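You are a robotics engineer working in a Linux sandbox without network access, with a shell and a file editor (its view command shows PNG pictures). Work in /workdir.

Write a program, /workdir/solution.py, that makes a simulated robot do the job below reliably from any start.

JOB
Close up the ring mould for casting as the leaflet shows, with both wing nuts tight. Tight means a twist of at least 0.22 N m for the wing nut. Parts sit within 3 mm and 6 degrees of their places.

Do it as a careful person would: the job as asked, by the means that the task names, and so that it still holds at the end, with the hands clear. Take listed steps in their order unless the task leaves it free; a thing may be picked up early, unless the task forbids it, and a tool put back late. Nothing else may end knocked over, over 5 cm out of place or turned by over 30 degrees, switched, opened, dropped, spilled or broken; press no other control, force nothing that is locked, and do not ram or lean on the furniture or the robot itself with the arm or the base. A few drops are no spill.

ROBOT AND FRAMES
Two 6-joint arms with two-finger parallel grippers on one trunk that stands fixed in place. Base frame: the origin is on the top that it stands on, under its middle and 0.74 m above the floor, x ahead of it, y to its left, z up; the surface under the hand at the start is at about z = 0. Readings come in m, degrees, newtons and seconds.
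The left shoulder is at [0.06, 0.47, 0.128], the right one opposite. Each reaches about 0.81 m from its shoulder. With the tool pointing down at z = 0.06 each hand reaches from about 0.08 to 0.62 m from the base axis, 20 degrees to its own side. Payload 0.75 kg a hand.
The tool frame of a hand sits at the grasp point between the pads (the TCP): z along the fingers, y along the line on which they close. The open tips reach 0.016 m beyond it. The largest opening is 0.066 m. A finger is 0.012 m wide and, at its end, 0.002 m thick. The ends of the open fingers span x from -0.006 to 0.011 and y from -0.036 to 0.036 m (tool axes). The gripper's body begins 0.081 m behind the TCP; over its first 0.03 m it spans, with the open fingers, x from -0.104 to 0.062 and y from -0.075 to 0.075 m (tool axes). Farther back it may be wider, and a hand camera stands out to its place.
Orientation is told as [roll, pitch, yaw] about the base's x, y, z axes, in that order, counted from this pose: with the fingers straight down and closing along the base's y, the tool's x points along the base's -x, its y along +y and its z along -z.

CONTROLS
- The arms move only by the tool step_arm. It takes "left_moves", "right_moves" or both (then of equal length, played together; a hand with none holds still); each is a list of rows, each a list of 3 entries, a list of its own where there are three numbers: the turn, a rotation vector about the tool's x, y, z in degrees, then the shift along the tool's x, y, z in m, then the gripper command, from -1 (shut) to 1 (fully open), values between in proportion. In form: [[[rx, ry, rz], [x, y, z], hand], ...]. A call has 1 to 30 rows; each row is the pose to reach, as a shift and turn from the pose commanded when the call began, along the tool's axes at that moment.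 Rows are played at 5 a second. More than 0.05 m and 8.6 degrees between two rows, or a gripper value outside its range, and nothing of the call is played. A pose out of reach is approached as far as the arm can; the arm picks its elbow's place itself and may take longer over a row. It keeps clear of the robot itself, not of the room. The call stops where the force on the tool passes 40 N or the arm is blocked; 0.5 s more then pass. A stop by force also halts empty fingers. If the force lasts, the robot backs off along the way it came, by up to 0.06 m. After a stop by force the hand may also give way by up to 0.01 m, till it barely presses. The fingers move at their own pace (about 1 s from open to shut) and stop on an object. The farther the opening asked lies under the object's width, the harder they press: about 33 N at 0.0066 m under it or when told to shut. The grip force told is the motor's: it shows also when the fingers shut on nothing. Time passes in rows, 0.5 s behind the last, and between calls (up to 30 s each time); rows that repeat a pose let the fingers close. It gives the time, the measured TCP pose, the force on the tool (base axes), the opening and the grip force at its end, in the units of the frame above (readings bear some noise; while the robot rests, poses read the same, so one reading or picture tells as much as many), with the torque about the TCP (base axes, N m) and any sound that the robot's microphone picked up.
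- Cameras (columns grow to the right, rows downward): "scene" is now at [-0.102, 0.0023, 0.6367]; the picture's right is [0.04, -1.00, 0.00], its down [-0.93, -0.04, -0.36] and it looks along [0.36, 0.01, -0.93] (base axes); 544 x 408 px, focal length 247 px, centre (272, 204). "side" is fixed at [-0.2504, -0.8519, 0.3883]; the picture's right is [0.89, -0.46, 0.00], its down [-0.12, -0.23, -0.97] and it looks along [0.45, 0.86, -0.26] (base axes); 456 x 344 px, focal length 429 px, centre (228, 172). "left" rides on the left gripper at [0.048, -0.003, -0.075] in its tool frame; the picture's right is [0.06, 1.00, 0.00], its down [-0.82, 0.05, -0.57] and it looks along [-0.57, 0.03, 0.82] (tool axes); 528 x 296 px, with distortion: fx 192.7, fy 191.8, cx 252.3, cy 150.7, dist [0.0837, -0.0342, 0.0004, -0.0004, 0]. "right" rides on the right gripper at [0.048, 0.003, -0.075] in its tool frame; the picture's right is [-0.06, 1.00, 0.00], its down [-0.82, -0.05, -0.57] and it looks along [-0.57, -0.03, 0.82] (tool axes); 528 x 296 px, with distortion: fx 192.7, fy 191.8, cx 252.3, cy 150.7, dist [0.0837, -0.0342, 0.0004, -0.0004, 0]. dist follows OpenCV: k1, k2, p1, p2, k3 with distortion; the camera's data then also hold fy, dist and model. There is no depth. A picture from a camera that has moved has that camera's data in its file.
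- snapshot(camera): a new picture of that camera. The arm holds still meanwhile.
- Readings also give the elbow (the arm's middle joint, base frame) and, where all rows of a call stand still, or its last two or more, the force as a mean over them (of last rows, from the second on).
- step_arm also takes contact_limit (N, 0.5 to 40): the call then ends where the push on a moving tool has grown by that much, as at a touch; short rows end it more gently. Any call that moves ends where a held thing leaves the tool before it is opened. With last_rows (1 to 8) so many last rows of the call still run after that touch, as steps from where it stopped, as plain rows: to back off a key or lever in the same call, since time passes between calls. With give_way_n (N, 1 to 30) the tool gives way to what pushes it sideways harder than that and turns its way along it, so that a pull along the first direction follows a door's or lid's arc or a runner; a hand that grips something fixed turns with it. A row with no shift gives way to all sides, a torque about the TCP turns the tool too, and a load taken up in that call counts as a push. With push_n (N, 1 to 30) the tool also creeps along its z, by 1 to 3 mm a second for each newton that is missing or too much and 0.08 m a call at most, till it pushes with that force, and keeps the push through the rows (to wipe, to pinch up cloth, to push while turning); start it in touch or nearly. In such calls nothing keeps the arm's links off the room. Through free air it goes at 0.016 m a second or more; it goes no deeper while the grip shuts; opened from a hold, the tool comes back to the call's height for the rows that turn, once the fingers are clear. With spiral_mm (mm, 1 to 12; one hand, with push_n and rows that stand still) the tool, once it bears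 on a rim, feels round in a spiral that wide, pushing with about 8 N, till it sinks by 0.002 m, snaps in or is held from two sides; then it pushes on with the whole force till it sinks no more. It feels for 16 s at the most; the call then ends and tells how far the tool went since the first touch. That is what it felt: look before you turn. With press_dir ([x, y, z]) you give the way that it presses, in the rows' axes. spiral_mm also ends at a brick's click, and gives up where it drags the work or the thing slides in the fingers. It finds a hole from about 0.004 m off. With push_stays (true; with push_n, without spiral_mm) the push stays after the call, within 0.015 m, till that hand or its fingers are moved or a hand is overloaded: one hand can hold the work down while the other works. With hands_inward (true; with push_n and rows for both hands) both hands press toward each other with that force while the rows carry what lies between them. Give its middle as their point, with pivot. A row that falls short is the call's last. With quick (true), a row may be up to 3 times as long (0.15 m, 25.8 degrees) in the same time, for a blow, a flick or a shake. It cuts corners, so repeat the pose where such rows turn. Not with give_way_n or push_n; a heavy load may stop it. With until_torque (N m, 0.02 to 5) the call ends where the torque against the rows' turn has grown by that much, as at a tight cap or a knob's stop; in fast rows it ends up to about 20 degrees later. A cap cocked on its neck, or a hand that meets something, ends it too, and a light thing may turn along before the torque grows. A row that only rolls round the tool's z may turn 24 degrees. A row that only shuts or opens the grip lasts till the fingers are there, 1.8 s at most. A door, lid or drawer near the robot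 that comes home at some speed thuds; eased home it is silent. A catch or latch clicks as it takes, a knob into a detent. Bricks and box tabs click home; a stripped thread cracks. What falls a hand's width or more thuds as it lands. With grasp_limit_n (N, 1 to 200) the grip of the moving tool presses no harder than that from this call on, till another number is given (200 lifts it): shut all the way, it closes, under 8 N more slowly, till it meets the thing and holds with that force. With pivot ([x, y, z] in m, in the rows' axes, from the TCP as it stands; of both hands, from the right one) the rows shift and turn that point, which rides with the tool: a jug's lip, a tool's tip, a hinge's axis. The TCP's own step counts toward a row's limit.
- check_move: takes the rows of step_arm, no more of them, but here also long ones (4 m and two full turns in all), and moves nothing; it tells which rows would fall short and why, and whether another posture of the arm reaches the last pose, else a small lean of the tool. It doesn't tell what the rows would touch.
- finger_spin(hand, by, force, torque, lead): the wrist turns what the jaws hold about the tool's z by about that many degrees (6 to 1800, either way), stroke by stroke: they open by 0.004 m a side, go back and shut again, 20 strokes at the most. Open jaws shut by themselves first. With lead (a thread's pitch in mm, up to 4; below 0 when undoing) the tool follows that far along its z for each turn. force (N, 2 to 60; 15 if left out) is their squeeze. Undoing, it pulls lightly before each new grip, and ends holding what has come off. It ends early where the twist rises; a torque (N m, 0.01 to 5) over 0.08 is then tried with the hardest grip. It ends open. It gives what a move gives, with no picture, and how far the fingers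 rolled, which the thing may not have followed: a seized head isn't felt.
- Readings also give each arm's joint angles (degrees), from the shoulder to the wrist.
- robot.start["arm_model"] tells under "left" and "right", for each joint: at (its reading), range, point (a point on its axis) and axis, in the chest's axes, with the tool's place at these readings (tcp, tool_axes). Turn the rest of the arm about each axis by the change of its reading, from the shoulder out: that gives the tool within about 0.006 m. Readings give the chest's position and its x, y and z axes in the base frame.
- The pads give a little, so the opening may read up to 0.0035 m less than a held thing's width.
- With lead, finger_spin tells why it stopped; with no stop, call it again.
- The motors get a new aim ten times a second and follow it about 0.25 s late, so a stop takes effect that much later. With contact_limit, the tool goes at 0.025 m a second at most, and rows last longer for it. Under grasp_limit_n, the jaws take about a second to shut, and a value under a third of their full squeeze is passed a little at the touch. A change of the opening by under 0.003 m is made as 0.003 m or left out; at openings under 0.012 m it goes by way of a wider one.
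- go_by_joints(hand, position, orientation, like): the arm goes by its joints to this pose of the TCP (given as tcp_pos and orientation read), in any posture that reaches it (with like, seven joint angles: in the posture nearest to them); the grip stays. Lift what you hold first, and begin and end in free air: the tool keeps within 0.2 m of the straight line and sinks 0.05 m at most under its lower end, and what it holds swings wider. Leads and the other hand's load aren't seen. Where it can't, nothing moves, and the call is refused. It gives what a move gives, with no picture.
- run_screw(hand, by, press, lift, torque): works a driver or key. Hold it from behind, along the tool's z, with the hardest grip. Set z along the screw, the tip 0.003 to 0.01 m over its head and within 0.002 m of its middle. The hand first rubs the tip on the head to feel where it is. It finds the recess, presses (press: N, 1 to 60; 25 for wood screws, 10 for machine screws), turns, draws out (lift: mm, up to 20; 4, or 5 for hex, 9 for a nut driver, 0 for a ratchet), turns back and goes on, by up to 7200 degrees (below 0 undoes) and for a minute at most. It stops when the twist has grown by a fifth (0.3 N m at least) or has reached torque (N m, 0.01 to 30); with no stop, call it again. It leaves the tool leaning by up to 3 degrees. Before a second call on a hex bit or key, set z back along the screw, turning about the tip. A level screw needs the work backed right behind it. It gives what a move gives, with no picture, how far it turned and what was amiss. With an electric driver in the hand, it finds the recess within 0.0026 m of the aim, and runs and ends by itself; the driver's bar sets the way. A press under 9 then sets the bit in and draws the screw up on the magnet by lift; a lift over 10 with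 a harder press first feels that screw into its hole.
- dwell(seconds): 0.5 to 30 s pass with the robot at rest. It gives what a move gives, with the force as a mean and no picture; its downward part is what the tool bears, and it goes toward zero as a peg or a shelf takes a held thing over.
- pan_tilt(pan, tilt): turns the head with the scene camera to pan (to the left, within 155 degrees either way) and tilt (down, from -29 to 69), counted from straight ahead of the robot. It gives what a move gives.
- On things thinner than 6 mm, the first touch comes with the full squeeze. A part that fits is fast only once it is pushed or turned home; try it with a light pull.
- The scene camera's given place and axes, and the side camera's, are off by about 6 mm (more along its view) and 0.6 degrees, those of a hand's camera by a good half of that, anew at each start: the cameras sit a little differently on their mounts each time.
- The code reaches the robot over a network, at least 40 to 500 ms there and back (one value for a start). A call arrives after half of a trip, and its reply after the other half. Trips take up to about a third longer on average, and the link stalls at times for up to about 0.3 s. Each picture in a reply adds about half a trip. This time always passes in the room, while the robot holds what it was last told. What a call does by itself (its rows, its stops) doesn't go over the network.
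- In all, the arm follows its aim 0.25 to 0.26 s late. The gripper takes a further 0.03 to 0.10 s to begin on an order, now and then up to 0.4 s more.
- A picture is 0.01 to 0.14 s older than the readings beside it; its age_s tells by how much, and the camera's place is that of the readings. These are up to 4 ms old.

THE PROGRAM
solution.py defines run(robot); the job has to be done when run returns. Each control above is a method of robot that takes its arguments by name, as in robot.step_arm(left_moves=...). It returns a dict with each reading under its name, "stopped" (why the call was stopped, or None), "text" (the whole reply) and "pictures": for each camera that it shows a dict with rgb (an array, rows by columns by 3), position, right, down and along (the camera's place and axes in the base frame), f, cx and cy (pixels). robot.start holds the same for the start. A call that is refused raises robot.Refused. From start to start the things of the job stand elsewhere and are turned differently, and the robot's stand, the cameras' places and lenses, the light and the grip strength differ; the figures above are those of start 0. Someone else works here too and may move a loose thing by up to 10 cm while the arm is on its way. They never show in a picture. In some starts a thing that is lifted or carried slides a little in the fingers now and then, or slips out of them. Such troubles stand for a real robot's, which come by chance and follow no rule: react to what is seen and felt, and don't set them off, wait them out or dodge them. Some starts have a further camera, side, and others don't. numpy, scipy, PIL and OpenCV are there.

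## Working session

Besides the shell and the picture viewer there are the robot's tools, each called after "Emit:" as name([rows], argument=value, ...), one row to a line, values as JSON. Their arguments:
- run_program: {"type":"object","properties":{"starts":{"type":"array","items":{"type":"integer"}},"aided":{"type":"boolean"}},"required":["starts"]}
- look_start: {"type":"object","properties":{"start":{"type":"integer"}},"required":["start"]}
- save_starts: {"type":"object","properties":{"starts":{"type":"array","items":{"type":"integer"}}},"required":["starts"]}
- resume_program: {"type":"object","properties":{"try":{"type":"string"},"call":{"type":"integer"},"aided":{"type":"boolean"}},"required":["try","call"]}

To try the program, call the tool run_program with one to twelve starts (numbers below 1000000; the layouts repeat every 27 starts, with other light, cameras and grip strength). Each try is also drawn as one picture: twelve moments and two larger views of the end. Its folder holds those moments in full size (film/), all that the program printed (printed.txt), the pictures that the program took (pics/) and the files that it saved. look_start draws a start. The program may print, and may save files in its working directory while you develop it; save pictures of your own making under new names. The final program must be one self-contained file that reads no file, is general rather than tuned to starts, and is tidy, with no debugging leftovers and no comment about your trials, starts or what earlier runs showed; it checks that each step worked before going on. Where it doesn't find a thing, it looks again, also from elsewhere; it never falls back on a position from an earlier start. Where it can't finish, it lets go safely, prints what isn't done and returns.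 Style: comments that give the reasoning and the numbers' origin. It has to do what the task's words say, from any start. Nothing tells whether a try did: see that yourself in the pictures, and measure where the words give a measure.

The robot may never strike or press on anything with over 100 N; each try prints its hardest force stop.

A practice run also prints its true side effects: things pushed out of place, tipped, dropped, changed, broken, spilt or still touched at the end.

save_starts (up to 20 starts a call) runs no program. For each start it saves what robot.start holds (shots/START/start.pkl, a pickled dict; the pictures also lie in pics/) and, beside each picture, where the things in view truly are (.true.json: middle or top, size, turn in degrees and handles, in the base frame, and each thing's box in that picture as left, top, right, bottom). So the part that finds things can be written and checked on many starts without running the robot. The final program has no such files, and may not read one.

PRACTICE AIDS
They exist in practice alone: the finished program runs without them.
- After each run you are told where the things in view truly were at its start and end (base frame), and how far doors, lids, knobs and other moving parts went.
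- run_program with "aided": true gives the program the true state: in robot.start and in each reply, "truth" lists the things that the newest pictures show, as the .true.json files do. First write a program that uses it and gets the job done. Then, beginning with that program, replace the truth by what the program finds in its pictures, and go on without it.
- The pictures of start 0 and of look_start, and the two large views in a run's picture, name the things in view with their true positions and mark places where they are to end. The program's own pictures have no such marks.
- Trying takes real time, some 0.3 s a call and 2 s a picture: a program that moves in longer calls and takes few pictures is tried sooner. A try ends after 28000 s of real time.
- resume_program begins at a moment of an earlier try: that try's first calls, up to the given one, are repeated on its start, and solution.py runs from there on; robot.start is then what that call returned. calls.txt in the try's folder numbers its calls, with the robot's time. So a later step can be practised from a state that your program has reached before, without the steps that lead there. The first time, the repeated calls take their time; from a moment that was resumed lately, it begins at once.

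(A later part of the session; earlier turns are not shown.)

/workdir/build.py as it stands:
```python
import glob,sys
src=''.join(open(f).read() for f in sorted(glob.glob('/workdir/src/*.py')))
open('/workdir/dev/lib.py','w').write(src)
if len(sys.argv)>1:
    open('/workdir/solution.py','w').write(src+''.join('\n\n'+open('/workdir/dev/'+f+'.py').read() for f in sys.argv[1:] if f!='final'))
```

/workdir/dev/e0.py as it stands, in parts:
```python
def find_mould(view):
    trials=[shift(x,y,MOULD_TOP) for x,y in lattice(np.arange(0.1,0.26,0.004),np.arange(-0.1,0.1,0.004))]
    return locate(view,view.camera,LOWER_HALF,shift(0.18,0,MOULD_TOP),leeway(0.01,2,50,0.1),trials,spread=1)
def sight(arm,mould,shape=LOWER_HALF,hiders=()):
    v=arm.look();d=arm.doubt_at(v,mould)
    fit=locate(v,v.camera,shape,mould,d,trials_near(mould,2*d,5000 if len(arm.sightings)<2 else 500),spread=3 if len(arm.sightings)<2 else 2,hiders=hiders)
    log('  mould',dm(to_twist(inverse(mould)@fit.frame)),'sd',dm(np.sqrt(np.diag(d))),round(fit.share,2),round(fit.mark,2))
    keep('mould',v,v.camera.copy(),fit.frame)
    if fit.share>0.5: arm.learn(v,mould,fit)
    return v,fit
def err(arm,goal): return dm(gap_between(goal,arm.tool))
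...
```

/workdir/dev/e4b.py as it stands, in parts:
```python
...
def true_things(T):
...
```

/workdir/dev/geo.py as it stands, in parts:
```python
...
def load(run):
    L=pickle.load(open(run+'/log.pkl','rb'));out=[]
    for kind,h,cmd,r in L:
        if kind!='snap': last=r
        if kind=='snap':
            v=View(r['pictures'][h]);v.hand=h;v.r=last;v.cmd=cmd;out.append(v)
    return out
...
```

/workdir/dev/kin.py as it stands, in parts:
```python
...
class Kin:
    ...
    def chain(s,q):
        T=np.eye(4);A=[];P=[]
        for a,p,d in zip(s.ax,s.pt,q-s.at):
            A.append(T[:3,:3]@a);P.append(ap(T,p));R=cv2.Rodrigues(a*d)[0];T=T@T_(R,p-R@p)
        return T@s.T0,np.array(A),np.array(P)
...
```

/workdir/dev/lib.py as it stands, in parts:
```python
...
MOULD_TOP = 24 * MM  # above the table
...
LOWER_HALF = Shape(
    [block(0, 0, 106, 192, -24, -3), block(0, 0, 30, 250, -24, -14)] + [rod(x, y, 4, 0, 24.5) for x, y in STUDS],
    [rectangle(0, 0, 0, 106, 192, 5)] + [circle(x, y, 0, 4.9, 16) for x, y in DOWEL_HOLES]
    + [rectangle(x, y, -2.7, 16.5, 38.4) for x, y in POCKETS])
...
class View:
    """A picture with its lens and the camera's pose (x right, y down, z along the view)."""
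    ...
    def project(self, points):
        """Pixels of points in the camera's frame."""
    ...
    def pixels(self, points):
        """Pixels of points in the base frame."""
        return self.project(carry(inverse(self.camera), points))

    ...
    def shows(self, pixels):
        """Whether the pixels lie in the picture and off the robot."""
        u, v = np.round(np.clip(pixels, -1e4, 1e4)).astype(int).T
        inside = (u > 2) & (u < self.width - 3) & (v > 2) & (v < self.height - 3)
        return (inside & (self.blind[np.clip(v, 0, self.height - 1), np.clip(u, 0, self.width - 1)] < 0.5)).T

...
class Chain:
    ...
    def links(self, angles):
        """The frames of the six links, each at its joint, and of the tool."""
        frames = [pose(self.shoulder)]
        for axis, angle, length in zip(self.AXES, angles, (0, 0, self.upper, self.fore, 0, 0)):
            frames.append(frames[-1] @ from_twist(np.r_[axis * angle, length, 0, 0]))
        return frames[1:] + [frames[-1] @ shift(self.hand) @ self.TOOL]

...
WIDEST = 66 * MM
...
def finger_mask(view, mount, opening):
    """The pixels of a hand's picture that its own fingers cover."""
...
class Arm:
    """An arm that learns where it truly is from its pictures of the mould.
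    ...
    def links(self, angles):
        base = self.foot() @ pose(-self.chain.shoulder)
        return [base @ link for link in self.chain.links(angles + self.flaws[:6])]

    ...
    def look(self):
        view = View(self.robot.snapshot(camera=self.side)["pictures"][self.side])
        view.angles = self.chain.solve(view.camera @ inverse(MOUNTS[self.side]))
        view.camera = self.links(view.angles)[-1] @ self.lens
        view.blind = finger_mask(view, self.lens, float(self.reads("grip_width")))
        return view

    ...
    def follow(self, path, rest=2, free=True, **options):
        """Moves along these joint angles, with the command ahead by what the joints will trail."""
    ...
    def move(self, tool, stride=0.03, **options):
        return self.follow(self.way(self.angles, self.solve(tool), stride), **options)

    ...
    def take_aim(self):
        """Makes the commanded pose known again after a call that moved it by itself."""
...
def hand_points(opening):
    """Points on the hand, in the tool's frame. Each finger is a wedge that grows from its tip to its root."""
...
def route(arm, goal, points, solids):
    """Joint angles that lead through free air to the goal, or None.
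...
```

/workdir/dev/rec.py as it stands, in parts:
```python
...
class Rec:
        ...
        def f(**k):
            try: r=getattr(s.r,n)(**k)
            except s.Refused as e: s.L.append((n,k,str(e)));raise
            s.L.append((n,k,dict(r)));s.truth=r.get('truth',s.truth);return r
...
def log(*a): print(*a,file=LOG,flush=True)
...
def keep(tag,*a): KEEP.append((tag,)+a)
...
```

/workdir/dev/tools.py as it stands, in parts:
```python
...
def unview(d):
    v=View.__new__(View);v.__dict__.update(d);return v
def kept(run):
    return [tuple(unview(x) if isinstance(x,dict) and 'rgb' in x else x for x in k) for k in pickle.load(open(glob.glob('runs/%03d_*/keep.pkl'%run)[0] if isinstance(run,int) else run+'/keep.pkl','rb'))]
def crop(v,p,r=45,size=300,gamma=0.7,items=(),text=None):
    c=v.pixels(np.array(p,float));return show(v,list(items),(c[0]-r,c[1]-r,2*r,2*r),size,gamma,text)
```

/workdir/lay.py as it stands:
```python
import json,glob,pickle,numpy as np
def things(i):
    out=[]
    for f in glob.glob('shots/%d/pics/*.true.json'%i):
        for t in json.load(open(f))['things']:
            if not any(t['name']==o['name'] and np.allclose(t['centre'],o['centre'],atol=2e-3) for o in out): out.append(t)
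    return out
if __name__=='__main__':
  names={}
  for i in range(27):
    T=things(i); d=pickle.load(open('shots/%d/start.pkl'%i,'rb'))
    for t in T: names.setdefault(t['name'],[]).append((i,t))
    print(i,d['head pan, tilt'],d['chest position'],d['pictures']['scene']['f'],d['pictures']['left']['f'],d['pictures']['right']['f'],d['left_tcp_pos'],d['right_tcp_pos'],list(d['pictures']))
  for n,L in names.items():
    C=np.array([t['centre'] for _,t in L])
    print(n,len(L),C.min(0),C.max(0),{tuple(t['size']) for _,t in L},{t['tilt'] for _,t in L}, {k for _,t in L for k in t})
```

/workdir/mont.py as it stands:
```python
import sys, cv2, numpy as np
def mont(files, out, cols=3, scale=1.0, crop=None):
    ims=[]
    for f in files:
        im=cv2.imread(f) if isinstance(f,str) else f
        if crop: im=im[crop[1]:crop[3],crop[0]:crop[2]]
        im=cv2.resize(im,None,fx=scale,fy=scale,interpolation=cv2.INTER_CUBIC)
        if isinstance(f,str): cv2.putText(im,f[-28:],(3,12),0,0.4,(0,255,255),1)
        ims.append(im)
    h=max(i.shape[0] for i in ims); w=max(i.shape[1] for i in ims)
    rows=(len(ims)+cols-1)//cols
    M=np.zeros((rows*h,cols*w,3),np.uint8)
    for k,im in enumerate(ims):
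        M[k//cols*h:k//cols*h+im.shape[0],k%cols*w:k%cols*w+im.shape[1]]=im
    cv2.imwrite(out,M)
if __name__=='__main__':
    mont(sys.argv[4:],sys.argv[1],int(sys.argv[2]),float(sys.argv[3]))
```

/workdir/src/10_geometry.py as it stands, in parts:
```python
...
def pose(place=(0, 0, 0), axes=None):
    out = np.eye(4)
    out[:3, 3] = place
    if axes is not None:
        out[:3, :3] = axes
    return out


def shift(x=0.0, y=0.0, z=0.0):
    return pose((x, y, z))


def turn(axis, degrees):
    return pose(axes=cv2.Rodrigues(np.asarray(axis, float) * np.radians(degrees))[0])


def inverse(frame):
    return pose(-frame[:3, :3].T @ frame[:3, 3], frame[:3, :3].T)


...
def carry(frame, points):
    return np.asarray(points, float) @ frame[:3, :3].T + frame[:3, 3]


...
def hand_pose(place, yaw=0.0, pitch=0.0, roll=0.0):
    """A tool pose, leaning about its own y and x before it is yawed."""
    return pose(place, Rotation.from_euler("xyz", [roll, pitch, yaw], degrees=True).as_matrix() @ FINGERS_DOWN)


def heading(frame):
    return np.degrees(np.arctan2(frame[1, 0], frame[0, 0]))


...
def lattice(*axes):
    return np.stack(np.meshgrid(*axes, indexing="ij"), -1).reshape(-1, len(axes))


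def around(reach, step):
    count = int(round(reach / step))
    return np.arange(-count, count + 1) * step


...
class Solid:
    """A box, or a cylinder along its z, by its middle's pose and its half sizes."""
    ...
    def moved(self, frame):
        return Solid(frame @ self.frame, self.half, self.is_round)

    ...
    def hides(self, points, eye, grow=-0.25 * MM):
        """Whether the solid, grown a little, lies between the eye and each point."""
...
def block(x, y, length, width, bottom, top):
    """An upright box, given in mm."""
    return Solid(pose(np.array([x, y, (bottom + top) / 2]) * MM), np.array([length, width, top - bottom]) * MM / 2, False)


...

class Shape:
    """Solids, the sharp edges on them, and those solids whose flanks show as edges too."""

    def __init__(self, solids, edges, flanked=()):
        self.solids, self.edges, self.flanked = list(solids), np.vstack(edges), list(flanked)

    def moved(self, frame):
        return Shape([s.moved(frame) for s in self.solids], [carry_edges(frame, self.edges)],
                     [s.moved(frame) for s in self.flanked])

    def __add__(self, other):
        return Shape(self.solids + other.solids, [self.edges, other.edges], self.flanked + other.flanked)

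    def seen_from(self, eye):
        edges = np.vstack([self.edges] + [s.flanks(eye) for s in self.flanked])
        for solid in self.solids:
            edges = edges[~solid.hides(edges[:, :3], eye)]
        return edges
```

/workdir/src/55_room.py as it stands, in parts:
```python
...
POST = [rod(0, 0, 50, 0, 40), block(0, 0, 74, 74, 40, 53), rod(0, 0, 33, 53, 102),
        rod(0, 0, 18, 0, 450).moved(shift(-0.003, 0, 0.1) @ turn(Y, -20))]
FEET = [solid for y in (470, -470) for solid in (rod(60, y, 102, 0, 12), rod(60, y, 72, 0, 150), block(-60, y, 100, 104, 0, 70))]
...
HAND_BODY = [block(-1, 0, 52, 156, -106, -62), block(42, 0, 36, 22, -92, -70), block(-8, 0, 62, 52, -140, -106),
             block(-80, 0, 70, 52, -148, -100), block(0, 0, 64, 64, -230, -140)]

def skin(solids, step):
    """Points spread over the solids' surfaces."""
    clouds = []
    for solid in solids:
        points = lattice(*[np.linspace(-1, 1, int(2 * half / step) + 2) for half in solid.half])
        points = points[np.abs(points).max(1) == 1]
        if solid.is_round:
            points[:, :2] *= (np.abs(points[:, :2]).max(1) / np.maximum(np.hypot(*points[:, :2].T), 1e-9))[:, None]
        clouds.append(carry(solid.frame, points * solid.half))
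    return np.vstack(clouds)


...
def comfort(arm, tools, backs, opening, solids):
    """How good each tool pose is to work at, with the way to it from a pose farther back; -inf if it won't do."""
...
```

View /workdir/v/a.png

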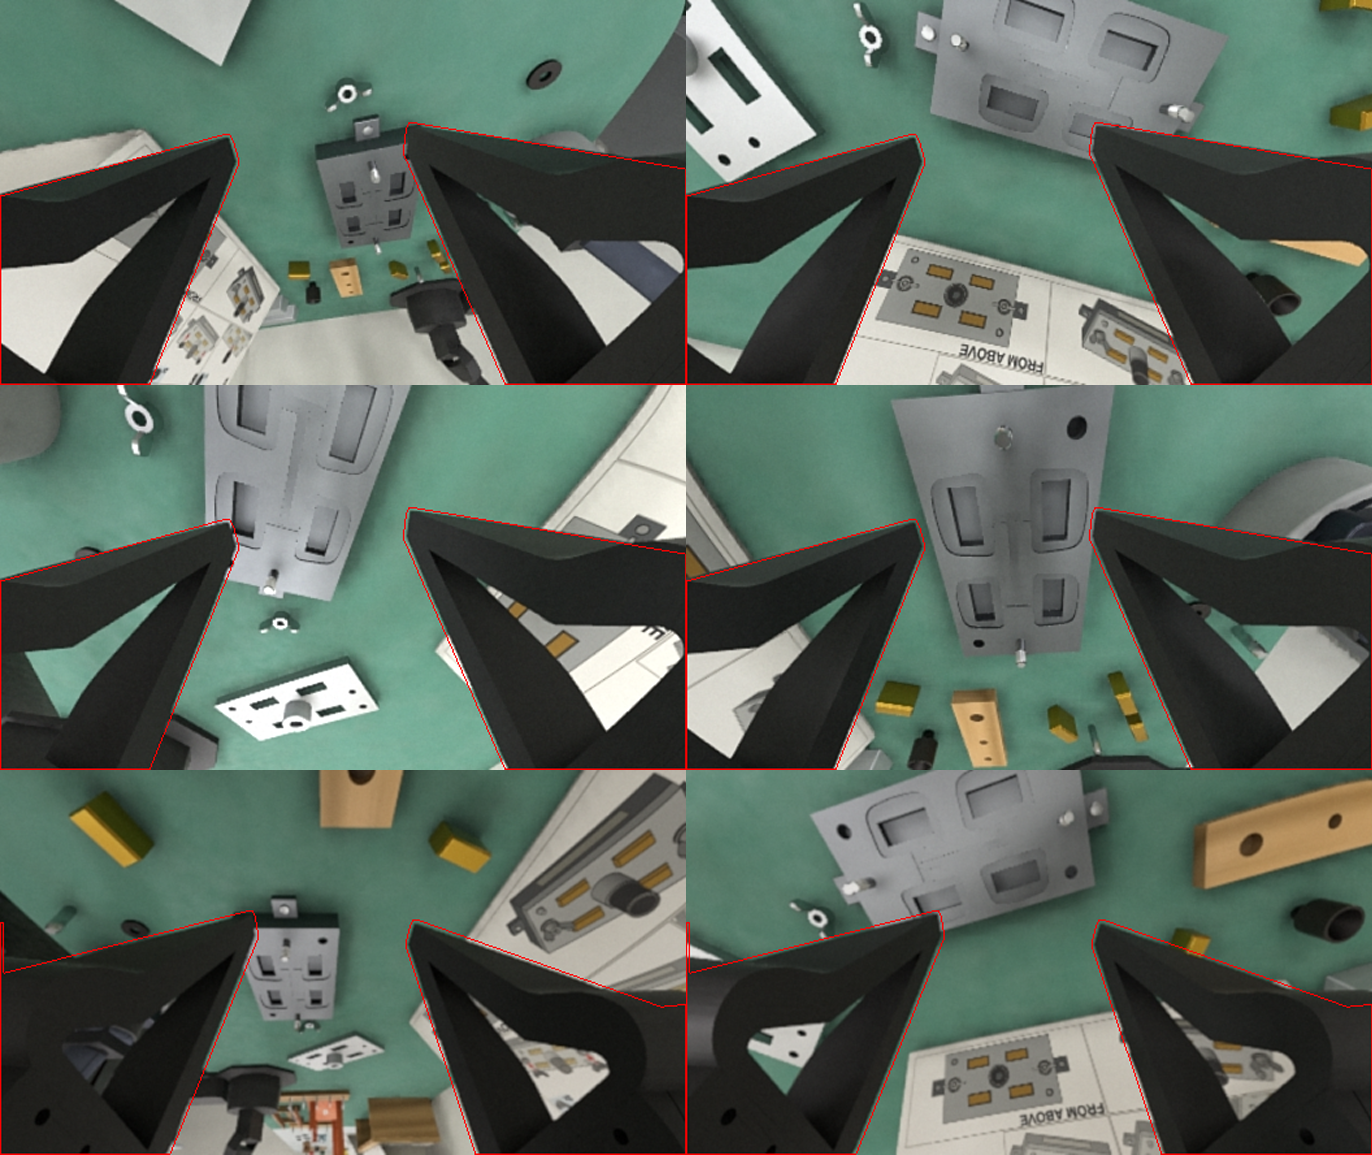

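```bash
cd /workdir && python3 - <<'E'
import re
s=open('src/10_geometry.py').read()
s=s.replace('''class Shape:
''','''def limb(start, end, radius):
    """A cylinder between two points, longer by its radius at either end."""
    way = (end - start) / norm(end - start)
    axes = Rotation.align_vectors([way], [Z])[0].as_matrix()
    return Solid(pose((start + end) / 2, axes), [radius, radius, norm(end - start) / 2 + radius], True)


class Shape:
''')
open('src/10_geometry.py','w').write(s)
s=open('src/55_room.py').read()
s=s.replace('''def skin(solids, step):''','''def arm_solids(arm, with_hand):
    """The upper arm and the forearm as they stand now, and if asked for the hand."""
    _, shoulder, elbow, _, wrist, _, tool = arm.links(arm.angles)
    solids = [limb(shoulder[:3, 3], elbow[:3, 3], 0.05), limb(elbow[:3, 3], wrist[:3, 3], 0.05)]
    if with_hand:
        solids += [solid.moved(tool) for solid in HAND_BODY + [block(-2, 0, 50, 130, -62, 17)]]
    return solids


def skin(solids, step):''')
open('src/55_room.py','w').write(s)
E
cat > dev/bench0.py <<'E'
GROUND = lattice(np.arange(-0.08, 0.47, 0.025), np.arange(-0.5, 0.56, 0.025), [0.015])
def shown_ground(view, camera, hiders):
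    points = carry(inverse(camera), GROUND)
    worth = np.clip((0.42 - norm(points, axis=1)) / 0.14, 0, 0.9) * (points[:, 2] > 0.05)
    for step in (X, Y, -X, -Y):
        worth *= view.shows(view.project(points + 0.018 * step))
    shown = np.flatnonzero(worth)
    for solid in hiders:
        worth[shown[solid.hides(GROUND[shown], camera[:3, 3], 0.005)]] = 0
    return worth
def vantages(arm, view, solids):
    tools = np.array([hand_pose((x, y, 0.17), yaw) for x, y, yaw in lattice(np.arange(0, 0.37, 0.06), around(0.54, 0.06), range(0, 360, 45))])
    tools = tools[comfort(arm, tools, tools, WIDEST, solids) > -2.6]
    tools = tools[norm(tools[:,:2,3]-arm.chain.shoulder[:2],axis=1)>0.18]
    return tools, np.array([shown_ground(view, tool @ arm.lens, solids) for tool in tools])
E
python3 build.py; cat > dev/t21.py <<'E'
from tools import *
from lay import things
import time
exec(open('dev/bench0.py').read());exec(open('dev/e4b.py').read())
class R: start=pickle.load(open('shots/0/start.pkl','rb'))
arms=[Arm(R,s) for s in('left','right')]
T,F=true_things(things(0));M=shift(0.146,0.05,MOULD_TOP)
S=POST+FEET+F[:1]+[s.moved(M) for s in LOWER_HALF.solids]
C=[];W=[]
for a in arms:
    v=View(R.start['pictures'][a.side]);v.blind=finger_mask(v,a.lens,WIDEST)
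    t=time.time();tools,w=vantages(a,v,S);print(len(tools),time.time()-t);C+=[(a.side,t) for t in tools];W.append(w)
W=np.vstack(W);need=np.ones(len(GROUND))*(W.max(0)>0.2)
need*=np.exp(-0.5*(np.maximum(norm((GROUND[:,:2]-[0.15,0.05])/[0.27,0.45],axis=1)-1,0)/0.15)**2)
ims=[]
for n in range(14):
    g=W@need;i=g.argmax();need=need*(1-W[i]);print(n,C[i][0],C[i][1][:3,3],round(heading(C[i][1]@turn(Y,180))),g.max().round(1),need.sum().round(1),(need>0.3).sum())
    if n in(5,7,9,13): ims.append(cv2.resize(cv2.cvtColor((need.reshape(22,-1)[::-1,::-1]*255).astype(np.uint8),8),None,fx=12,fy=12,interpolation=0))
mont(ims,'v/a.png',2)
E
python3 dev/t21.py
```

```text
350 1.0230927467346191
353 1.00016188621521
0 left [0.3  0.24 0.17] 180 104.1 492.2 539
1 right [ 0.12 -0.18  0.17] -45 101.0 391.2 436
2 left [0.06 0.18 0.17] 135 66.9 324.2 365
3 left [ 0.12 -0.06  0.17] -135 61.1 263.1 309
4 left [0.24 0.3  0.17] 0 46.9 216.2 247
5 right [ 0.18 -0.24  0.17] -45 41.6 174.6 181
6 left [0.18 0.3  0.17] 180 25.7 148.8 147
7 right [ 0.36 -0.06  0.17] 180 25.6 123.2 118
8 right [ 0.06 -0.18  0.17] -135 21.8 101.4 89
9 right [ 0.24 -0.42  0.17] 135 16.2 85.2 72
10 left [0.12 0.24 0.17] -135 16.1 69.1 55
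11 left [0.3  0.48 0.17] -135 14.4 54.6 41
12 right [ 0.3  -0.24  0.17] 0 9.5 45.1 32
13 left [0.36 0.42 0.17] -90 6.6 38.5 27
```

View /workdir/v/a.png

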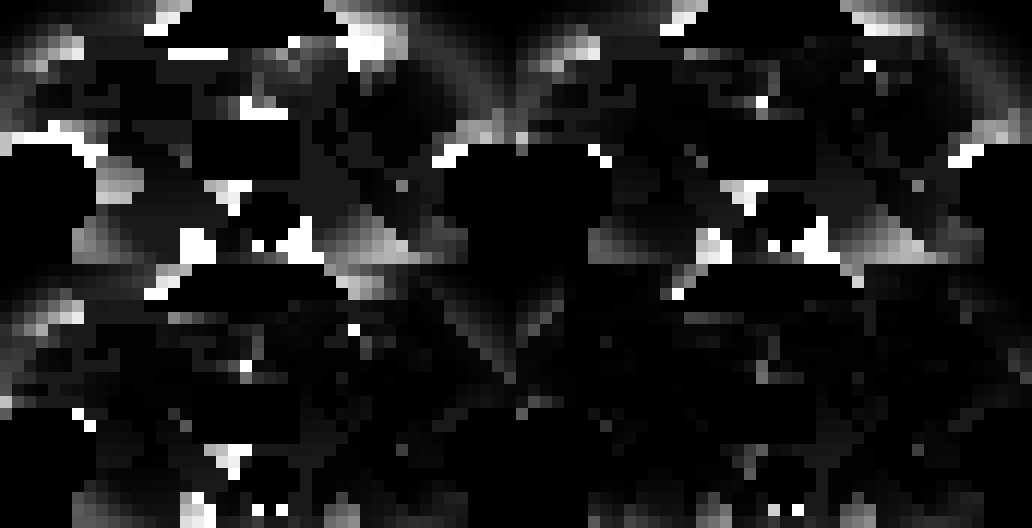

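```bash
cd /workdir && cat > dev/e6.py <<'E'
def park2(a):
    out=(a.tool[:3,3]-a.chain.shoulder)*[1,1,0];az=np.degrees(np.arctan2(out[1],out[0]))
    if norm(out)>0.26: a.move(hand_pose(a.chain.shoulder*[1,1,0]+out/norm(out)*0.25+[0,0,0.25],az),rest=0)
    a.move(hand_pose(a.chain.shoulder*[1,1,0]+[0.2,0,0.25]))
def main(robot):
    TT={}
    def addT():
        for t in robot.truth or []: TT[(t['name'],round(t['centre'][0],2),round(t['centre'][1],2))]=t
    addT()
    L,R=Arm(robot,'left'),Arm(robot,'right')
    for a in(R,L): a.take_aim();park2(a)
    robot.pan_tilt(pan=0,tilt=69)
    v=View(robot.snapshot(camera='scene')['pictures']['scene']);f=find_mould(v);M=f.frame;log(M[:3,3],heading(M),f.share);addT()
    keep('scene',v,M,robot.truth,[arm_solids_d(a,True) for a in(L,R)])
    T,F=true_things(list(TT.values()))
    S=POST+FEET+F+[s.moved(M) for s in LOWER_HALF.solids]
    V=[]
    for a in(R,L):
        s=1 if a.side=='left' else -1;c=M[:3,3]
        for d,yaw,pitch in(([0.04,0.2*s,0.12],-90*s,-15),([0.04,0.03*s,0.13],-20*s,10),([0.02,0.0,0.10],70*s,0),([0.0,0.05*s,0.08],-90*s,0)):
            a.move(hand_pose(c+d,yaw,pitch));v,_=sight(a,M);addT();V.append((a,v,robot.truth,[arm_solids_d(o,o is not a) for o in(L,R)]))
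        a.move(shift(z=0.06)@a.tool,rest=0);park2(a)
    need=np.exp(-0.5*(np.maximum(norm((GROUND[:,:2]-[0.15,0.05])/[0.27,0.45],axis=1)-1,0)/0.15)**2)
    for a,v,t,o in V:
        v.camera=a.links(v.angles)[-1]@a.lens;keep('cal',v,a.side,t,o);need*=1-0.7*shown_ground(v,v.camera,S)
    C=[];W=[]
    for a in(L,R):
        tools,w=vantages(a,[v for b,v,_,_ in V if b is a][0],S);C+=[(a,t) for t in tools];W.append(w)
    W=np.vstack(W);ch=[]
    for n in range(10):
        i=(W@need).argmax();need=need*(1-W[i]);ch.append(C[i])
    for a in(R,L):
        for b,t in sorted(ch,key=lambda c:c[1][1,3]*(1 if a is R else -1)):
            if b is not a: continue
            p=route(a,t,hand_points(WIDEST),S)
            if p is None: log('no route');continue
            a.follow(p);log('err',err(a,t));v=a.look();addT();keep('sur',v,a.side,robot.truth,[arm_solids_d(o,o is not a) for o in(L,R)])
        if a is R: park2(a)
    keep('truth',list(TT.values()))
def arm_solids_d(a,h): return [(s.frame,s.half,s.is_round) for s in arm_solids(a,h)]
E
python3 build.py rec e0 e4b bench0 e6
```

```text
(no output)
```

Emit:
run_program(starts=[34], aided=true)

```text
start 34: the program ran to its end; ended at 154 s after 63 calls; force stops 0; side effects: none; picture: runs/013_start34/film.png
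truly, at the start (base frame, m): dowel pin middle [0.069, -0.026, 0.005], turned -89.0 degrees; dowel pin middle [0.137, 0.228, 0.016], turned 0.0 degrees; slot core middle [0.246, 0.021, 0.015], turned 167.0 degrees; slot core middle [0.244, -0.036, 0.015], turned -153.0 degrees; slot core middle [0.137, 0.324, 0.015], turned 109.0 degrees; slot core middle [0.068, 0.244, 0.015], turned 30.0 degrees; upper mould half middle [0.223, -0.269, 0.017], turned 110.0 degrees; pouring bush middle [0.266, 0.174, 0.021], turned -103.0 degrees; thick washer middle [0.115, 0.099, 0.003], turned -121.0 degrees; thick washer middle [0.306, 0.042, 0.003], turned 172.0 degrees; wing nut middle [-0.016, -0.168, 0.011], turned -74.0 degrees; wing nut middle [0.013, -0.24, 0.011], turned 108.0 degrees; mould leaflet middle [0.465, -0.085, 0.133], turned -94.0 degrees; dowel holder middle [0.218, 0.217, 0.008], turned -79.0 degrees; aluminium ingot middle [0.451, 0.295, 0.016], turned 3.0 degrees; aluminium ingot middle [0.446, 0.37, 0.016], turned -2.0 degrees
truly, at the end (base frame, m): dowel pin middle [0.069, -0.026, 0.005], turned -89.0 degrees; dowel pin middle [0.137, 0.228, 0.016], turned 0.0 degrees; slot core middle [0.246, 0.021, 0.015], turned 167.0 degrees; slot core middle [0.244, -0.036, 0.015], turned -153.0 degrees; slot core middle [0.137, 0.324, 0.015], turned 109.0 degrees; slot core middle [0.068, 0.244, 0.015], turned 30.0 degrees; upper mould half middle [0.223, -0.269, 0.017], turned 110.0 degrees; pouring bush middle [0.266, 0.174, 0.021], turned -103.0 degrees; thick washer middle [0.115, 0.099, 0.003], turned -121.0 degrees; thick washer middle [0.306, 0.042, 0.003], turned 172.0 degrees; wing nut middle [-0.016, -0.168, 0.011], turned -74.0 degrees; wing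 nut middle [0.013, -0.24, 0.011], turned 108.0 degrees; dowel holder middle [0.218, 0.217, 0.008], turned -79.0 degrees; raw d-ring middle [0.253, -0.725, 0.027], turned -90.0 degrees; raw rectangle ring middle [0.21, -0.725, 0.025], turned -90.0 degrees; raw slider middle [0.167, -0.725, 0.026], turned -90.0 degrees
```

```bash
cd /workdir; cat runs/013*/log.txt | cut -c1-170; tail -3 runs/013*/calls.txt
```

```text
[ 0.14 -0.04  0.02] -0.07290033943095928 0.9881889763779528
  mould [ -1.97   0.37   0.27   6.02 -15.81  -7.78] sd [ 2.55  2.64  3.01 19.62 15.61 13.3 ] 0.97 0.32
  mould [-0.15  0.16  0.27 -3.97 -0.52 -2.58] sd [0.35 0.72 0.29 2.3  1.25 2.7 ] 0.99 0.27
  mould [-0.15 -0.02 -0.03  0.21 -0.33 -0.07] sd [0.26 0.45 0.18 0.84 0.73 0.79] 0.97 0.28
  mould [-0.07  0.    0.01  0.35  0.16  0.02] sd [0.2  0.29 0.16 0.46 0.47 0.46] 0.98 0.4
  mould [ -2.52   2.47   4.02  11.67 -15.91  17.18] sd [ 2.61  2.57  3.02 20.28 15.86 14.16] 0.93 0.4
  mould [-0.17 -0.16  0.24  0.1  -2.98 -0.63] sd [0.35 0.68 0.4  2.36 1.48 2.54] 0.97 0.31
  mould [-0.3   0.2   0.02  0.12 -0.82  0.02] sd [0.29 0.42 0.18 0.69 0.56 0.69] 0.98 0.25
  mould [ 0.13 -0.05  0.07  0.06 -0.7   0.28] sd [0.19 0.3  0.16 0.41 0.46 0.45] 0.92 0.42
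err [-0.07  0.04  0.05  0.14  0.03 -0.98]
err [-0.03 -0.05  0.04 -0.46 -0.29  0.8 ]
err [-0.28 -0.11 -0.34 -0.21 -0.21 -0.72]
err [-0.24  0.08  0.33  1.33  0.29 -0.42]
err [-0.09  0.15 -0.08  0.59 -0.75 -0.32]
err [-0.01  0.17  0.02  0.03  0.36 -1.31]
err [-0.23 -0.19  0.11  1.17 -0.38  1.03]
err [ 0.14  0.05  0.13 -1.14  1.31  0.5 ]
err [ 0.39  0.21 -0.19 -0.37  0.66 -0.82]
err [-0.06 -0.02 -0.03  0.66 -0.69 -1.  ]
61 150.2 s snapshot
62 153.2 s step_arm
63 153.4 s snapshot
```

Emit:
run_program(starts=[31,37,47,40,51], aided=true)

```text
start 31: the program ran to its end; ended at 141 s after 65 calls; force stops 0; side effects: none; picture: runs/014_start31/film.png
truly, at the start (base frame, m): dowel pin middle [0.232, 0.015, 0.016], turned 140.0 degrees; dowel pin middle [0.302, 0.312, 0.016], turned 30.0 degrees; slot core middle [-0.037, 0.126, 0.015], turned -153.0 degrees; slot core middle [0.133, 0.136, 0.015], turned 39.0 degrees; slot core middle [0.036, 0.309, 0.015], turned 158.0 degrees; slot core middle [0.215, 0.106, 0.015], turned -14.0 degrees; upper mould half middle [0.244, -0.332, 0.017], turned -69.0 degrees; pouring bush middle [0.246, 0.135, 0.016], turned 12.0 degrees; thick washer middle [0.23, 0.051, 0.003], turned -95.0 degrees; thick washer middle [0.049, -0.062, 0.003], turned 104.0 degrees; wing nut middle [-0.001, -0.148, 0.011], turned -176.0 degrees; wing nut middle [0.003, -0.318, 0.011], turned -2.0 degrees; aluminium ingot middle [0.446, 0.37, 0.016], turned -2.0 degrees; aluminium ingot middle [0.451, 0.295, 0.016], turned 3.0 degrees; dowel holder middle [0.224, 0.259, 0.008], turned -84.0 degrees; mould leaflet middle [0.45, 0.018, 0.133], turned -89.0 degrees
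truly, at the end (base frame, m): dowel pin middle [0.232, 0.015, 0.016], turned 140.0 degrees; dowel pin middle [0.302, 0.312, 0.016], turned 30.0 degrees; slot core middle [-0.037, 0.126, 0.015], turned -153.0 degrees; slot core middle [0.133, 0.136, 0.015], turned 39.0 degrees; slot core middle [0.036, 0.309, 0.015], turned 158.0 degrees; slot core middle [0.215, 0.106, 0.015], turned -14.0 degrees; upper mould half middle [0.244, -0.332, 0.017], turned -69.0 degrees; pouring bush middle [0.246, 0.135, 0.016], turned 12.0 degrees; thick washer middle [0.23, 0.051, 0.003], turned -95.0 degrees; thick washer middle [0.049, -0.062, 0.003], turned 104.0 degrees; wing nut middle [-0.001, -0.148, 0.011], turned -176.0 degrees; wing nut middle [0.003, -0.318, 0.011], turned -2.0 degrees; dowel holder middle [0.224, 0.259, 0.008], turned -84.0 degrees; raw d-ring middle [0.253, -0.725, 0.027], turned -90.0 degrees; raw rectangle ring middle [0.21, -0.725, 0.025], turned -90.0 degrees; raw slider middle [0.167, -0.725, 0.026], turned -90.0 degrees

start 37: the program ran to its end; ended at 131 s after 62 calls; force stops 0; side effects: none; picture: runs/014_start37/film.png
truly, at the start (base frame, m): dowel pin middle [0.111, 0.188, 0.016], turned -47.0 degrees; dowel pin middle [0.156, 0.19, 0.016], turned 155.0 degrees; slot core middle [0.236, 0.12, 0.015], turned -162.0 degrees; slot core middle [0.283, 0.4, 0.015], turned -44.0 degrees; slot core middle [0.342, 0.293, 0.015], turned -93.0 degrees; slot core middle [0.063, 0.3, 0.015], turned 21.0 degrees; upper mould half middle [0.284, -0.378, 0.017], turned 74.0 degrees; pouring bush middle [0.339, 0.128, 0.02], turned 86.0 degrees; thick washer middle [0.296, -0.061, 0.003], turned -176.0 degrees;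 thick washer middle [0.304, 0.056, 0.003], turned -40.0 degrees; wing nut middle [0.09, -0.126, 0.011], turned -31.0 degrees; wing nut middle [0.089, -0.197, 0.011], turned -71.0 degrees; mould leaflet middle [0.494, -0.002, 0.133], turned -86.0 degrees; dowel holder middle [0.256, 0.27, 0.008], turned -90.0 degrees; aluminium ingot middle [0.501, 0.345, 0.016], turned 3.0 degrees; aluminium ingot middle [0.496, 0.42, 0.016], turned -2.0 degrees
truly, at the end (base frame, m): dowel pin middle [0.111, 0.188, 0.016], turned -47.0 degrees; dowel pin middle [0.156, 0.19, 0.016], turned 155.0 degrees; slot core middle [0.236, 0.12, 0.015], turned -162.0 degrees; slot core middle [0.283, 0.4, 0.015], turned -44.0 degrees; slot core middle [0.342, 0.293, 0.015], turned -93.0 degrees; slot core middle [0.063, 0.3, 0.015], turned 21.0 degrees; upper mould half middle [0.284, -0.378, 0.017], turned 74.0 degrees; pouring bush middle [0.339, 0.128, 0.02], turned 86.0 degrees; thick washer middle [0.296, -0.061, 0.003], turned -176.0 degrees; thick washer middle [0.304, 0.056, 0.003], turned -40.0 degrees; wing nut middle [0.09, -0.126, 0.011], turned -31.0 degrees; wing nut middle [0.089, -0.197, 0.011], turned -71.0 degrees; dowel holder middle [0.256, 0.27, 0.008], turned -90.0 degrees; raw rectangle ring middle [0.26, -0.675, 0.025], turned -90.0 degrees; raw d-ring middle [0.303, -0.675, 0.027], turned -90.0 degrees; raw slider middle [0.217, -0.675, 0.026], turned -90.0 degrees

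start 47: the program ran to its end; ended at 157 s after 64 calls; force stops 0; side effects: none; picture: runs/014_start47/film.png
truly, at the start (base frame, m): dowel pin middle [0.159, 0.163, 0.016], turned 60.0 degrees; dowel pin middle [0.019, 0.143, 0.016], turned 13.0 degrees; slot core middle [0.122, 0.071, 0.015], turned -56.0 degrees; slot core middle [0.317, -0.002, 0.015], turned -143.0 degrees; slot core middle [0.118, 0.177, 0.015], turned 39.0 degrees; slot core middle [0.316, 0.152, 0.015], turned 99.0 degrees; upper mould half middle [0.239, -0.359, 0.017], turned 102.0 degrees; pouring bush middle [0.085, 0.288, 0.016], turned 67.0 degrees; thick washer middle [0.136, -0.125, 0.003], turned 142.0 degrees; thick washer middle [0.105, -0.229, 0.003], turned -112.0 degrees; wing nut middle [0.095, -0.005, 0.011], turned -17.0 degrees; wing nut middle [0.079, -0.15, 0.011], turned 110.0 degrees; mould leaflet middle [0.489, -0.047, 0.133], turned -90.0 degrees; dowel holder middle [0.174, 0.301, 0.008], turned -114.0 degrees; raw d-ring middle [0.303, -0.675, 0.027], turned -90.0 degrees; raw rectangle ring middle [0.26, -0.675, 0.025], turned -90.0 degrees
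truly, at the end (base frame, m): dowel pin middle [0.159, 0.163, 0.016], turned 60.0 degrees; dowel pin middle [0.019, 0.143, 0.016], turned 13.0 degrees; slot core middle [0.122, 0.071, 0.015], turned -56.0 degrees; slot core middle [0.317, -0.002, 0.015], turned -143.0 degrees; slot core middle [0.118, 0.177, 0.015], turned 39.0 degrees; slot core middle [0.316, 0.152, 0.015], turned 99.0 degrees; upper mould half middle [0.239, -0.359, 0.017], turned 102.0 degrees; pouring bush middle [0.085, 0.288, 0.016], turned 67.0 degrees; thick washer middle [0.136, -0.125, 0.003], turned 142.0 degrees; thick washer middle [0.105, -0.229, 0.003], turned -112.0 degrees; wing nut middle [0.095, -0.005, 0.011], turned -17.0 degrees; wing nut middle [0.079, -0.15, 0.011], turned 110.0 degrees; dowel holder middle [0.174, 0.301, 0.008], turned -114.0 degrees; raw rectangle ring middle [0.26, -0.675, 0.025], turned -90.0 degrees; raw d-ring middle [0.303, -0.675, 0.027], turned -90.0 degrees; raw slider middle [0.217, -0.675, 0.026], turned -90.0 degrees

start 40: the program ran to its end; ended at 170 s after 64 calls; force stops 0; side effects: none; picture: runs/014_start40/film.png
truly, at the start (base frame, m): dowel pin middle [0.052, 0.237, 0.016], turned -120.0 degrees; slot core middle [0.316, 0.435, 0.015], turned -156.0 degrees; slot core middle [0.117, 0.305, 0.015], turned 15.0 degrees; slot core middle [0.0, 0.241, 0.015], turned -111.0 degrees; slot core middle [0.039, 0.108, 0.015], turned -93.0 degrees; upper mould half middle [0.304, -0.325, 0.017], turned 152.0 degrees; pouring bush middle [0.25, 0.21, 0.02], turned -90.0 degrees; thick washer middle [0.152, -0.241, 0.003], turned -11.0 degrees; thick washer middle [0.128, 0.212, 0.003], turned 87.0 degrees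; wing nut middle [0.173, -0.13, 0.011], turned 47.0 degrees; wing nut middle [-0.019, -0.311, 0.011], turned -93.0 degrees; raw d-ring middle [0.253, -0.625, 0.027], turned -90.0 degrees; raw rectangle ring middle [0.21, -0.625, 0.025], turned -90.0 degrees; raw slider middle [0.167, -0.625, 0.026], turned -90.0 degrees; dowel holder middle [0.206, 0.32, 0.008], turned -90.0 degrees; casting holder middle [0.146, -0.625, 0.008], turned -90.0 degrees
truly, at the end (base frame, m): dowel pin middle [0.052, 0.237, 0.016], turned -120.0 degrees; slot core middle [0.316, 0.435, 0.015], turned -156.0 degrees; slot core middle [0.117, 0.305, 0.015], turned 15.0 degrees; slot core middle [0.0, 0.241, 0.015], turned -111.0 degrees; slot core middle [0.039, 0.108, 0.015], turned -93.0 degrees; upper mould half middle [0.304, -0.325, 0.017], turned 152.0 degrees; pouring bush middle [0.25, 0.21, 0.02], turned -90.0 degrees; thick washer middle [0.152, -0.241, 0.003], turned -11.0 degrees; thick washer middle [0.128, 0.212, 0.003], turned 87.0 degrees; wing nut middle [0.173, -0.13, 0.011], turned 47.0 degrees; wing nut middle [-0.019, -0.311, 0.011], turned -93.0 degrees; mould leaflet middle [0.401, 0.039, 0.133], turned -90.0 degrees; raw d-ring middle [0.253, -0.625, 0.027], turned -90.0 degrees; raw rectangle ring middle [0.21, -0.625, 0.025], turned -90.0 degrees; raw slider middle [0.167, -0.625, 0.026], turned -90.0 degrees; dowel holder middle [0.206, 0.32, 0.008], turned -90.0 degrees

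start 51: the program ran to its end; ended at 150 s after 61 calls; force stops 0; side effects: none; picture: runs/014_start51/film.png
truly, at the start (base frame, m): dowel pin middle [0.177, 0.089, 0.016], turned 7.0 degrees; dowel pin middle [0.112, 0.056, 0.016], turned -37.0 degrees; slot core middle [0.286, 0.08, 0.015], turned -180.0 degrees; slot core middle [0.262, -0.011, 0.015], turned -74.0 degrees; slot core middle [0.124, 0.278, 0.015], turned 72.0 degrees; slot core middle [0.211, -0.258, 0.015], turned -44.0 degrees; upper mould half middle [0.383, -0.424, 0.017], turned -42.0 degrees; pouring bush middle [0.301, -0.15, 0.02], turned -110.0 degrees; thick washer middle [0.014, -0.098, 0.003], turned -176.0 degrees; thick washer middle [0.12, -0.149, 0.003], turned -148.0 degrees; wing nut middle [0.12, -0.325, 0.011], turned 126.0 degrees; wing nut middle [0.233, -0.326, 0.011], turned 80.0 degrees; aluminium ingot middle [0.496, 0.37, 0.016], turned -2.0 degrees; aluminium ingot middle [0.501, 0.295, 0.016], turned 3.0 degrees; dowel holder middle [0.256, 0.22, 0.008], turned -90.0 degrees; mould leaflet middle [0.466, -0.039, 0.133], turned -88.0 degrees
truly, at the end (base frame, m): dowel pin middle [0.177, 0.089, 0.016], turned 7.0 degrees; dowel pin middle [0.112, 0.056, 0.016], turned -37.0 degrees; slot core middle [0.286, 0.08, 0.015], turned -180.0 degrees; slot core middle [0.262, -0.011, 0.015], turned -74.0 degrees; slot core middle [0.124, 0.278, 0.015], turned 72.0 degrees; slot core middle [0.211, -0.258, 0.015], turned -44.0 degrees; upper mould half middle [0.383, -0.424, 0.017], turned -42.0 degrees; pouring bush middle [0.301, -0.15, 0.02], turned -110.0 degrees; thick washer middle [0.014, -0.098, 0.003], turned -176.0 degrees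; thick washer middle [0.12, -0.149, 0.003], turned -148.0 degrees; wing nut middle [0.12, -0.325, 0.011], turned 126.0 degrees; wing nut middle [0.233, -0.326, 0.011], turned 80.0 degrees; dowel holder middle [0.256, 0.22, 0.008], turned -90.0 degrees; raw rectangle ring middle [0.26, -0.725, 0.025], turned -90.0 degrees; raw d-ring middle [0.303, -0.725, 0.027], turned -90.0 degrees; raw slider middle [0.217, -0.725, 0.026], turned -90.0 degrees
```

```bash
cd /workdir; cat > dev/t22.py <<'E'
from tools import *
K=kept(sys.argv[1])
ims=[]
for k in K:
    if k[0] in('sur','scene'): ims.append(k[1].rgb[:296,:528,::-1].astype(np.uint8).copy())
mont(ims,'v/a.png',3,1)
E
python3 dev/t22.py runs/013_start34; ls runs
```

```text
003_start0
004_start0
005_start0
006_start1
006_start2
006_start3
007_start1
008_start1
009_start1
010_start1
011_start1
012_start1
013_start34
014_start31
014_start37
014_start40
014_start47
014_start51
```

View /workdir/v/a.png

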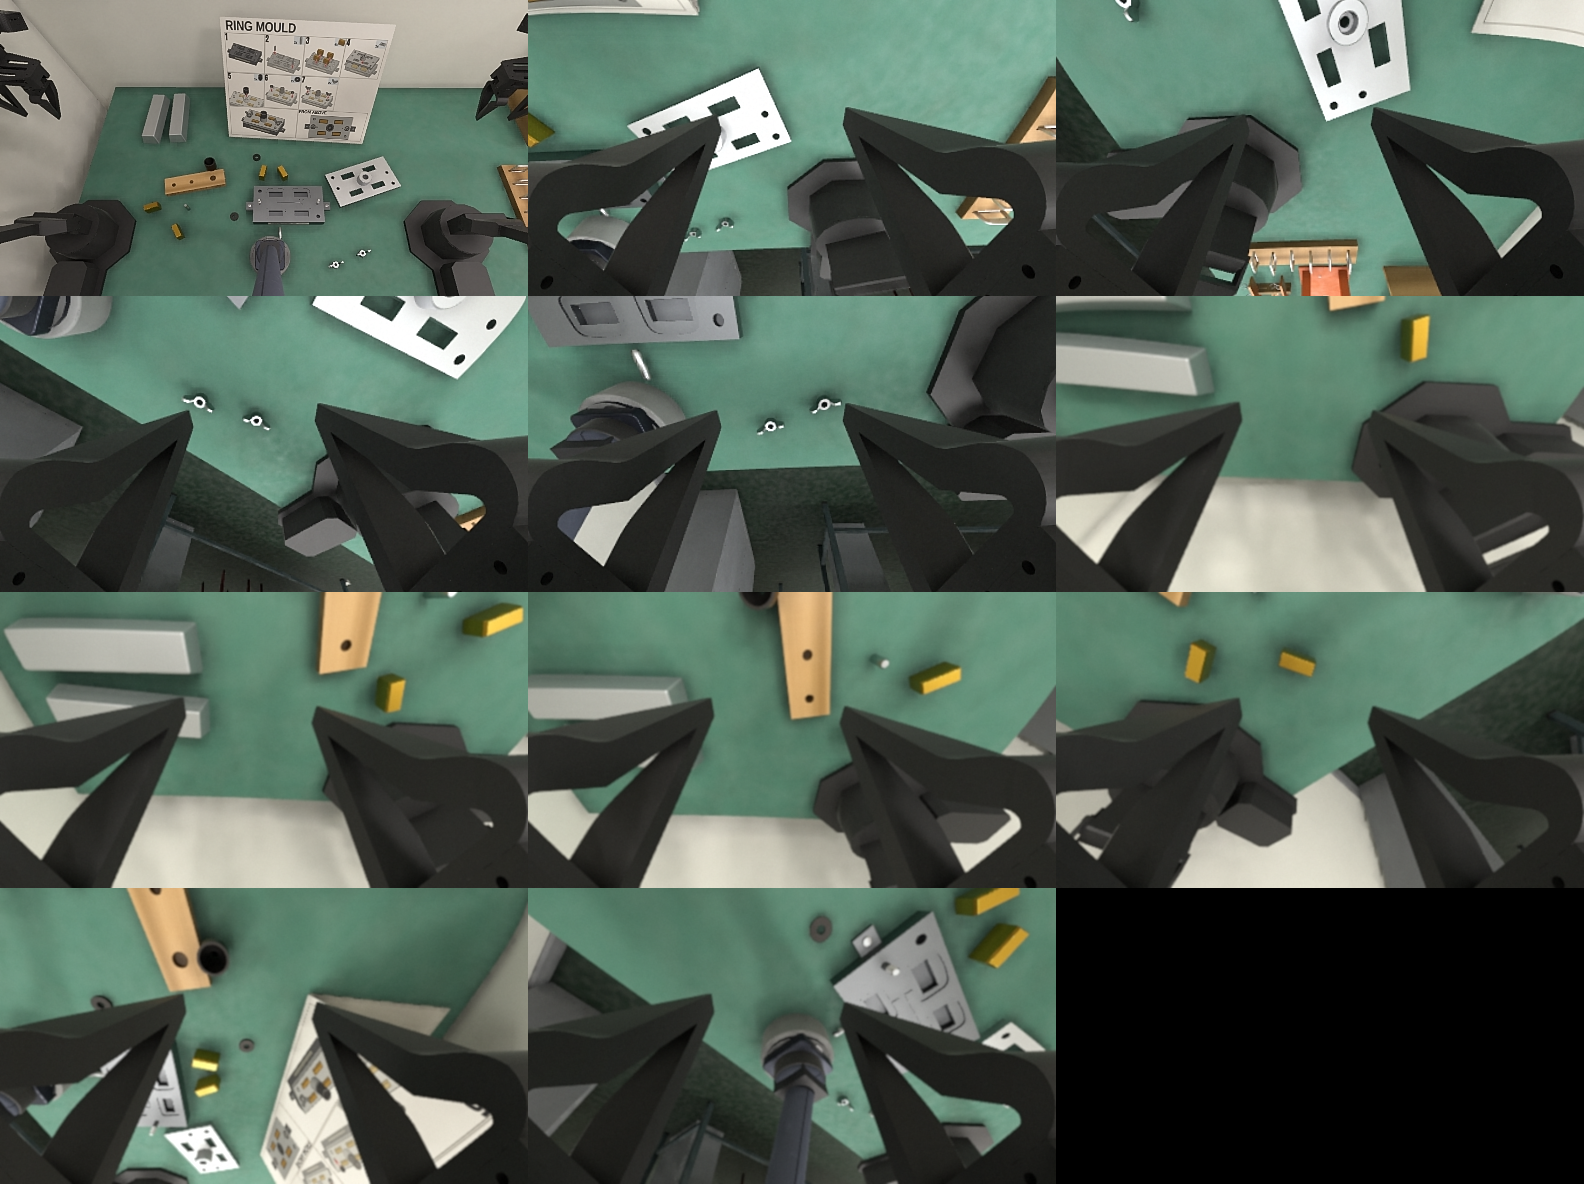

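```bash
cd /workdir; cat > dev/ds.py <<'E'
from tools import *
exec(open('dev/bench0.py').read());exec(open('dev/e4b.py').read())
def load(run):
    K=kept(run);D=dict(views=[])
    sol=lambda o:[Solid(*s) for a in o for s in a]
    for k in K:
        if k[0]=='scene': D['scene']=k[1];D['M']=k[2];k[1].arms=sol(k[4])
        if k[0] in('cal','sur'): k[1].arms=sol(k[4]);k[1].tag=k[0]+k[2][0];D['views'].append(k[1])
        if k[0]=='truth': D['T']=k[1]
    return D
RUNS=sorted(glob.glob('runs/013_*')+glob.glob('runs/014_*'))
E
cat > dev/t23.py <<'E'
from ds import *
ims=[]
for run in RUNS:
    D=load(run)
    row=[]
    for t in D['T']:
        if t['name']!=sys.argv[1]: continue
        c=np.array(t['centre']);vs=sorted([v for v in D['views'] if v.shows(v.pixels(c)[None])[0]],key=lambda v:norm(v.camera[:3,3]-c))
        for v in vs[:2]+[D['scene']]:
            r=18 if v is D['scene'] else 26
            a=crop(v,c,r,130,1.0,text='%.2f'%norm(v.camera[:3,3]-c))
            s=cv2.GaussianBlur(v.rgb,(0,0),0.6);g=(s[...,1]-s[...,0])/(s[...,1]+s[...,0]+10)
            w=unview(v.__dict__);w.rgb=np.clip(g[...,None]*[1,1,1]*800+50,0,255)
            row.append(np.vstack([a,crop(w,c,r,130,1.0)]))
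    ims+=row
mont(ims,'v/a.png',11)
E
python3 dev/t23.py 'dowel pin'
```

```text
(no output)
```

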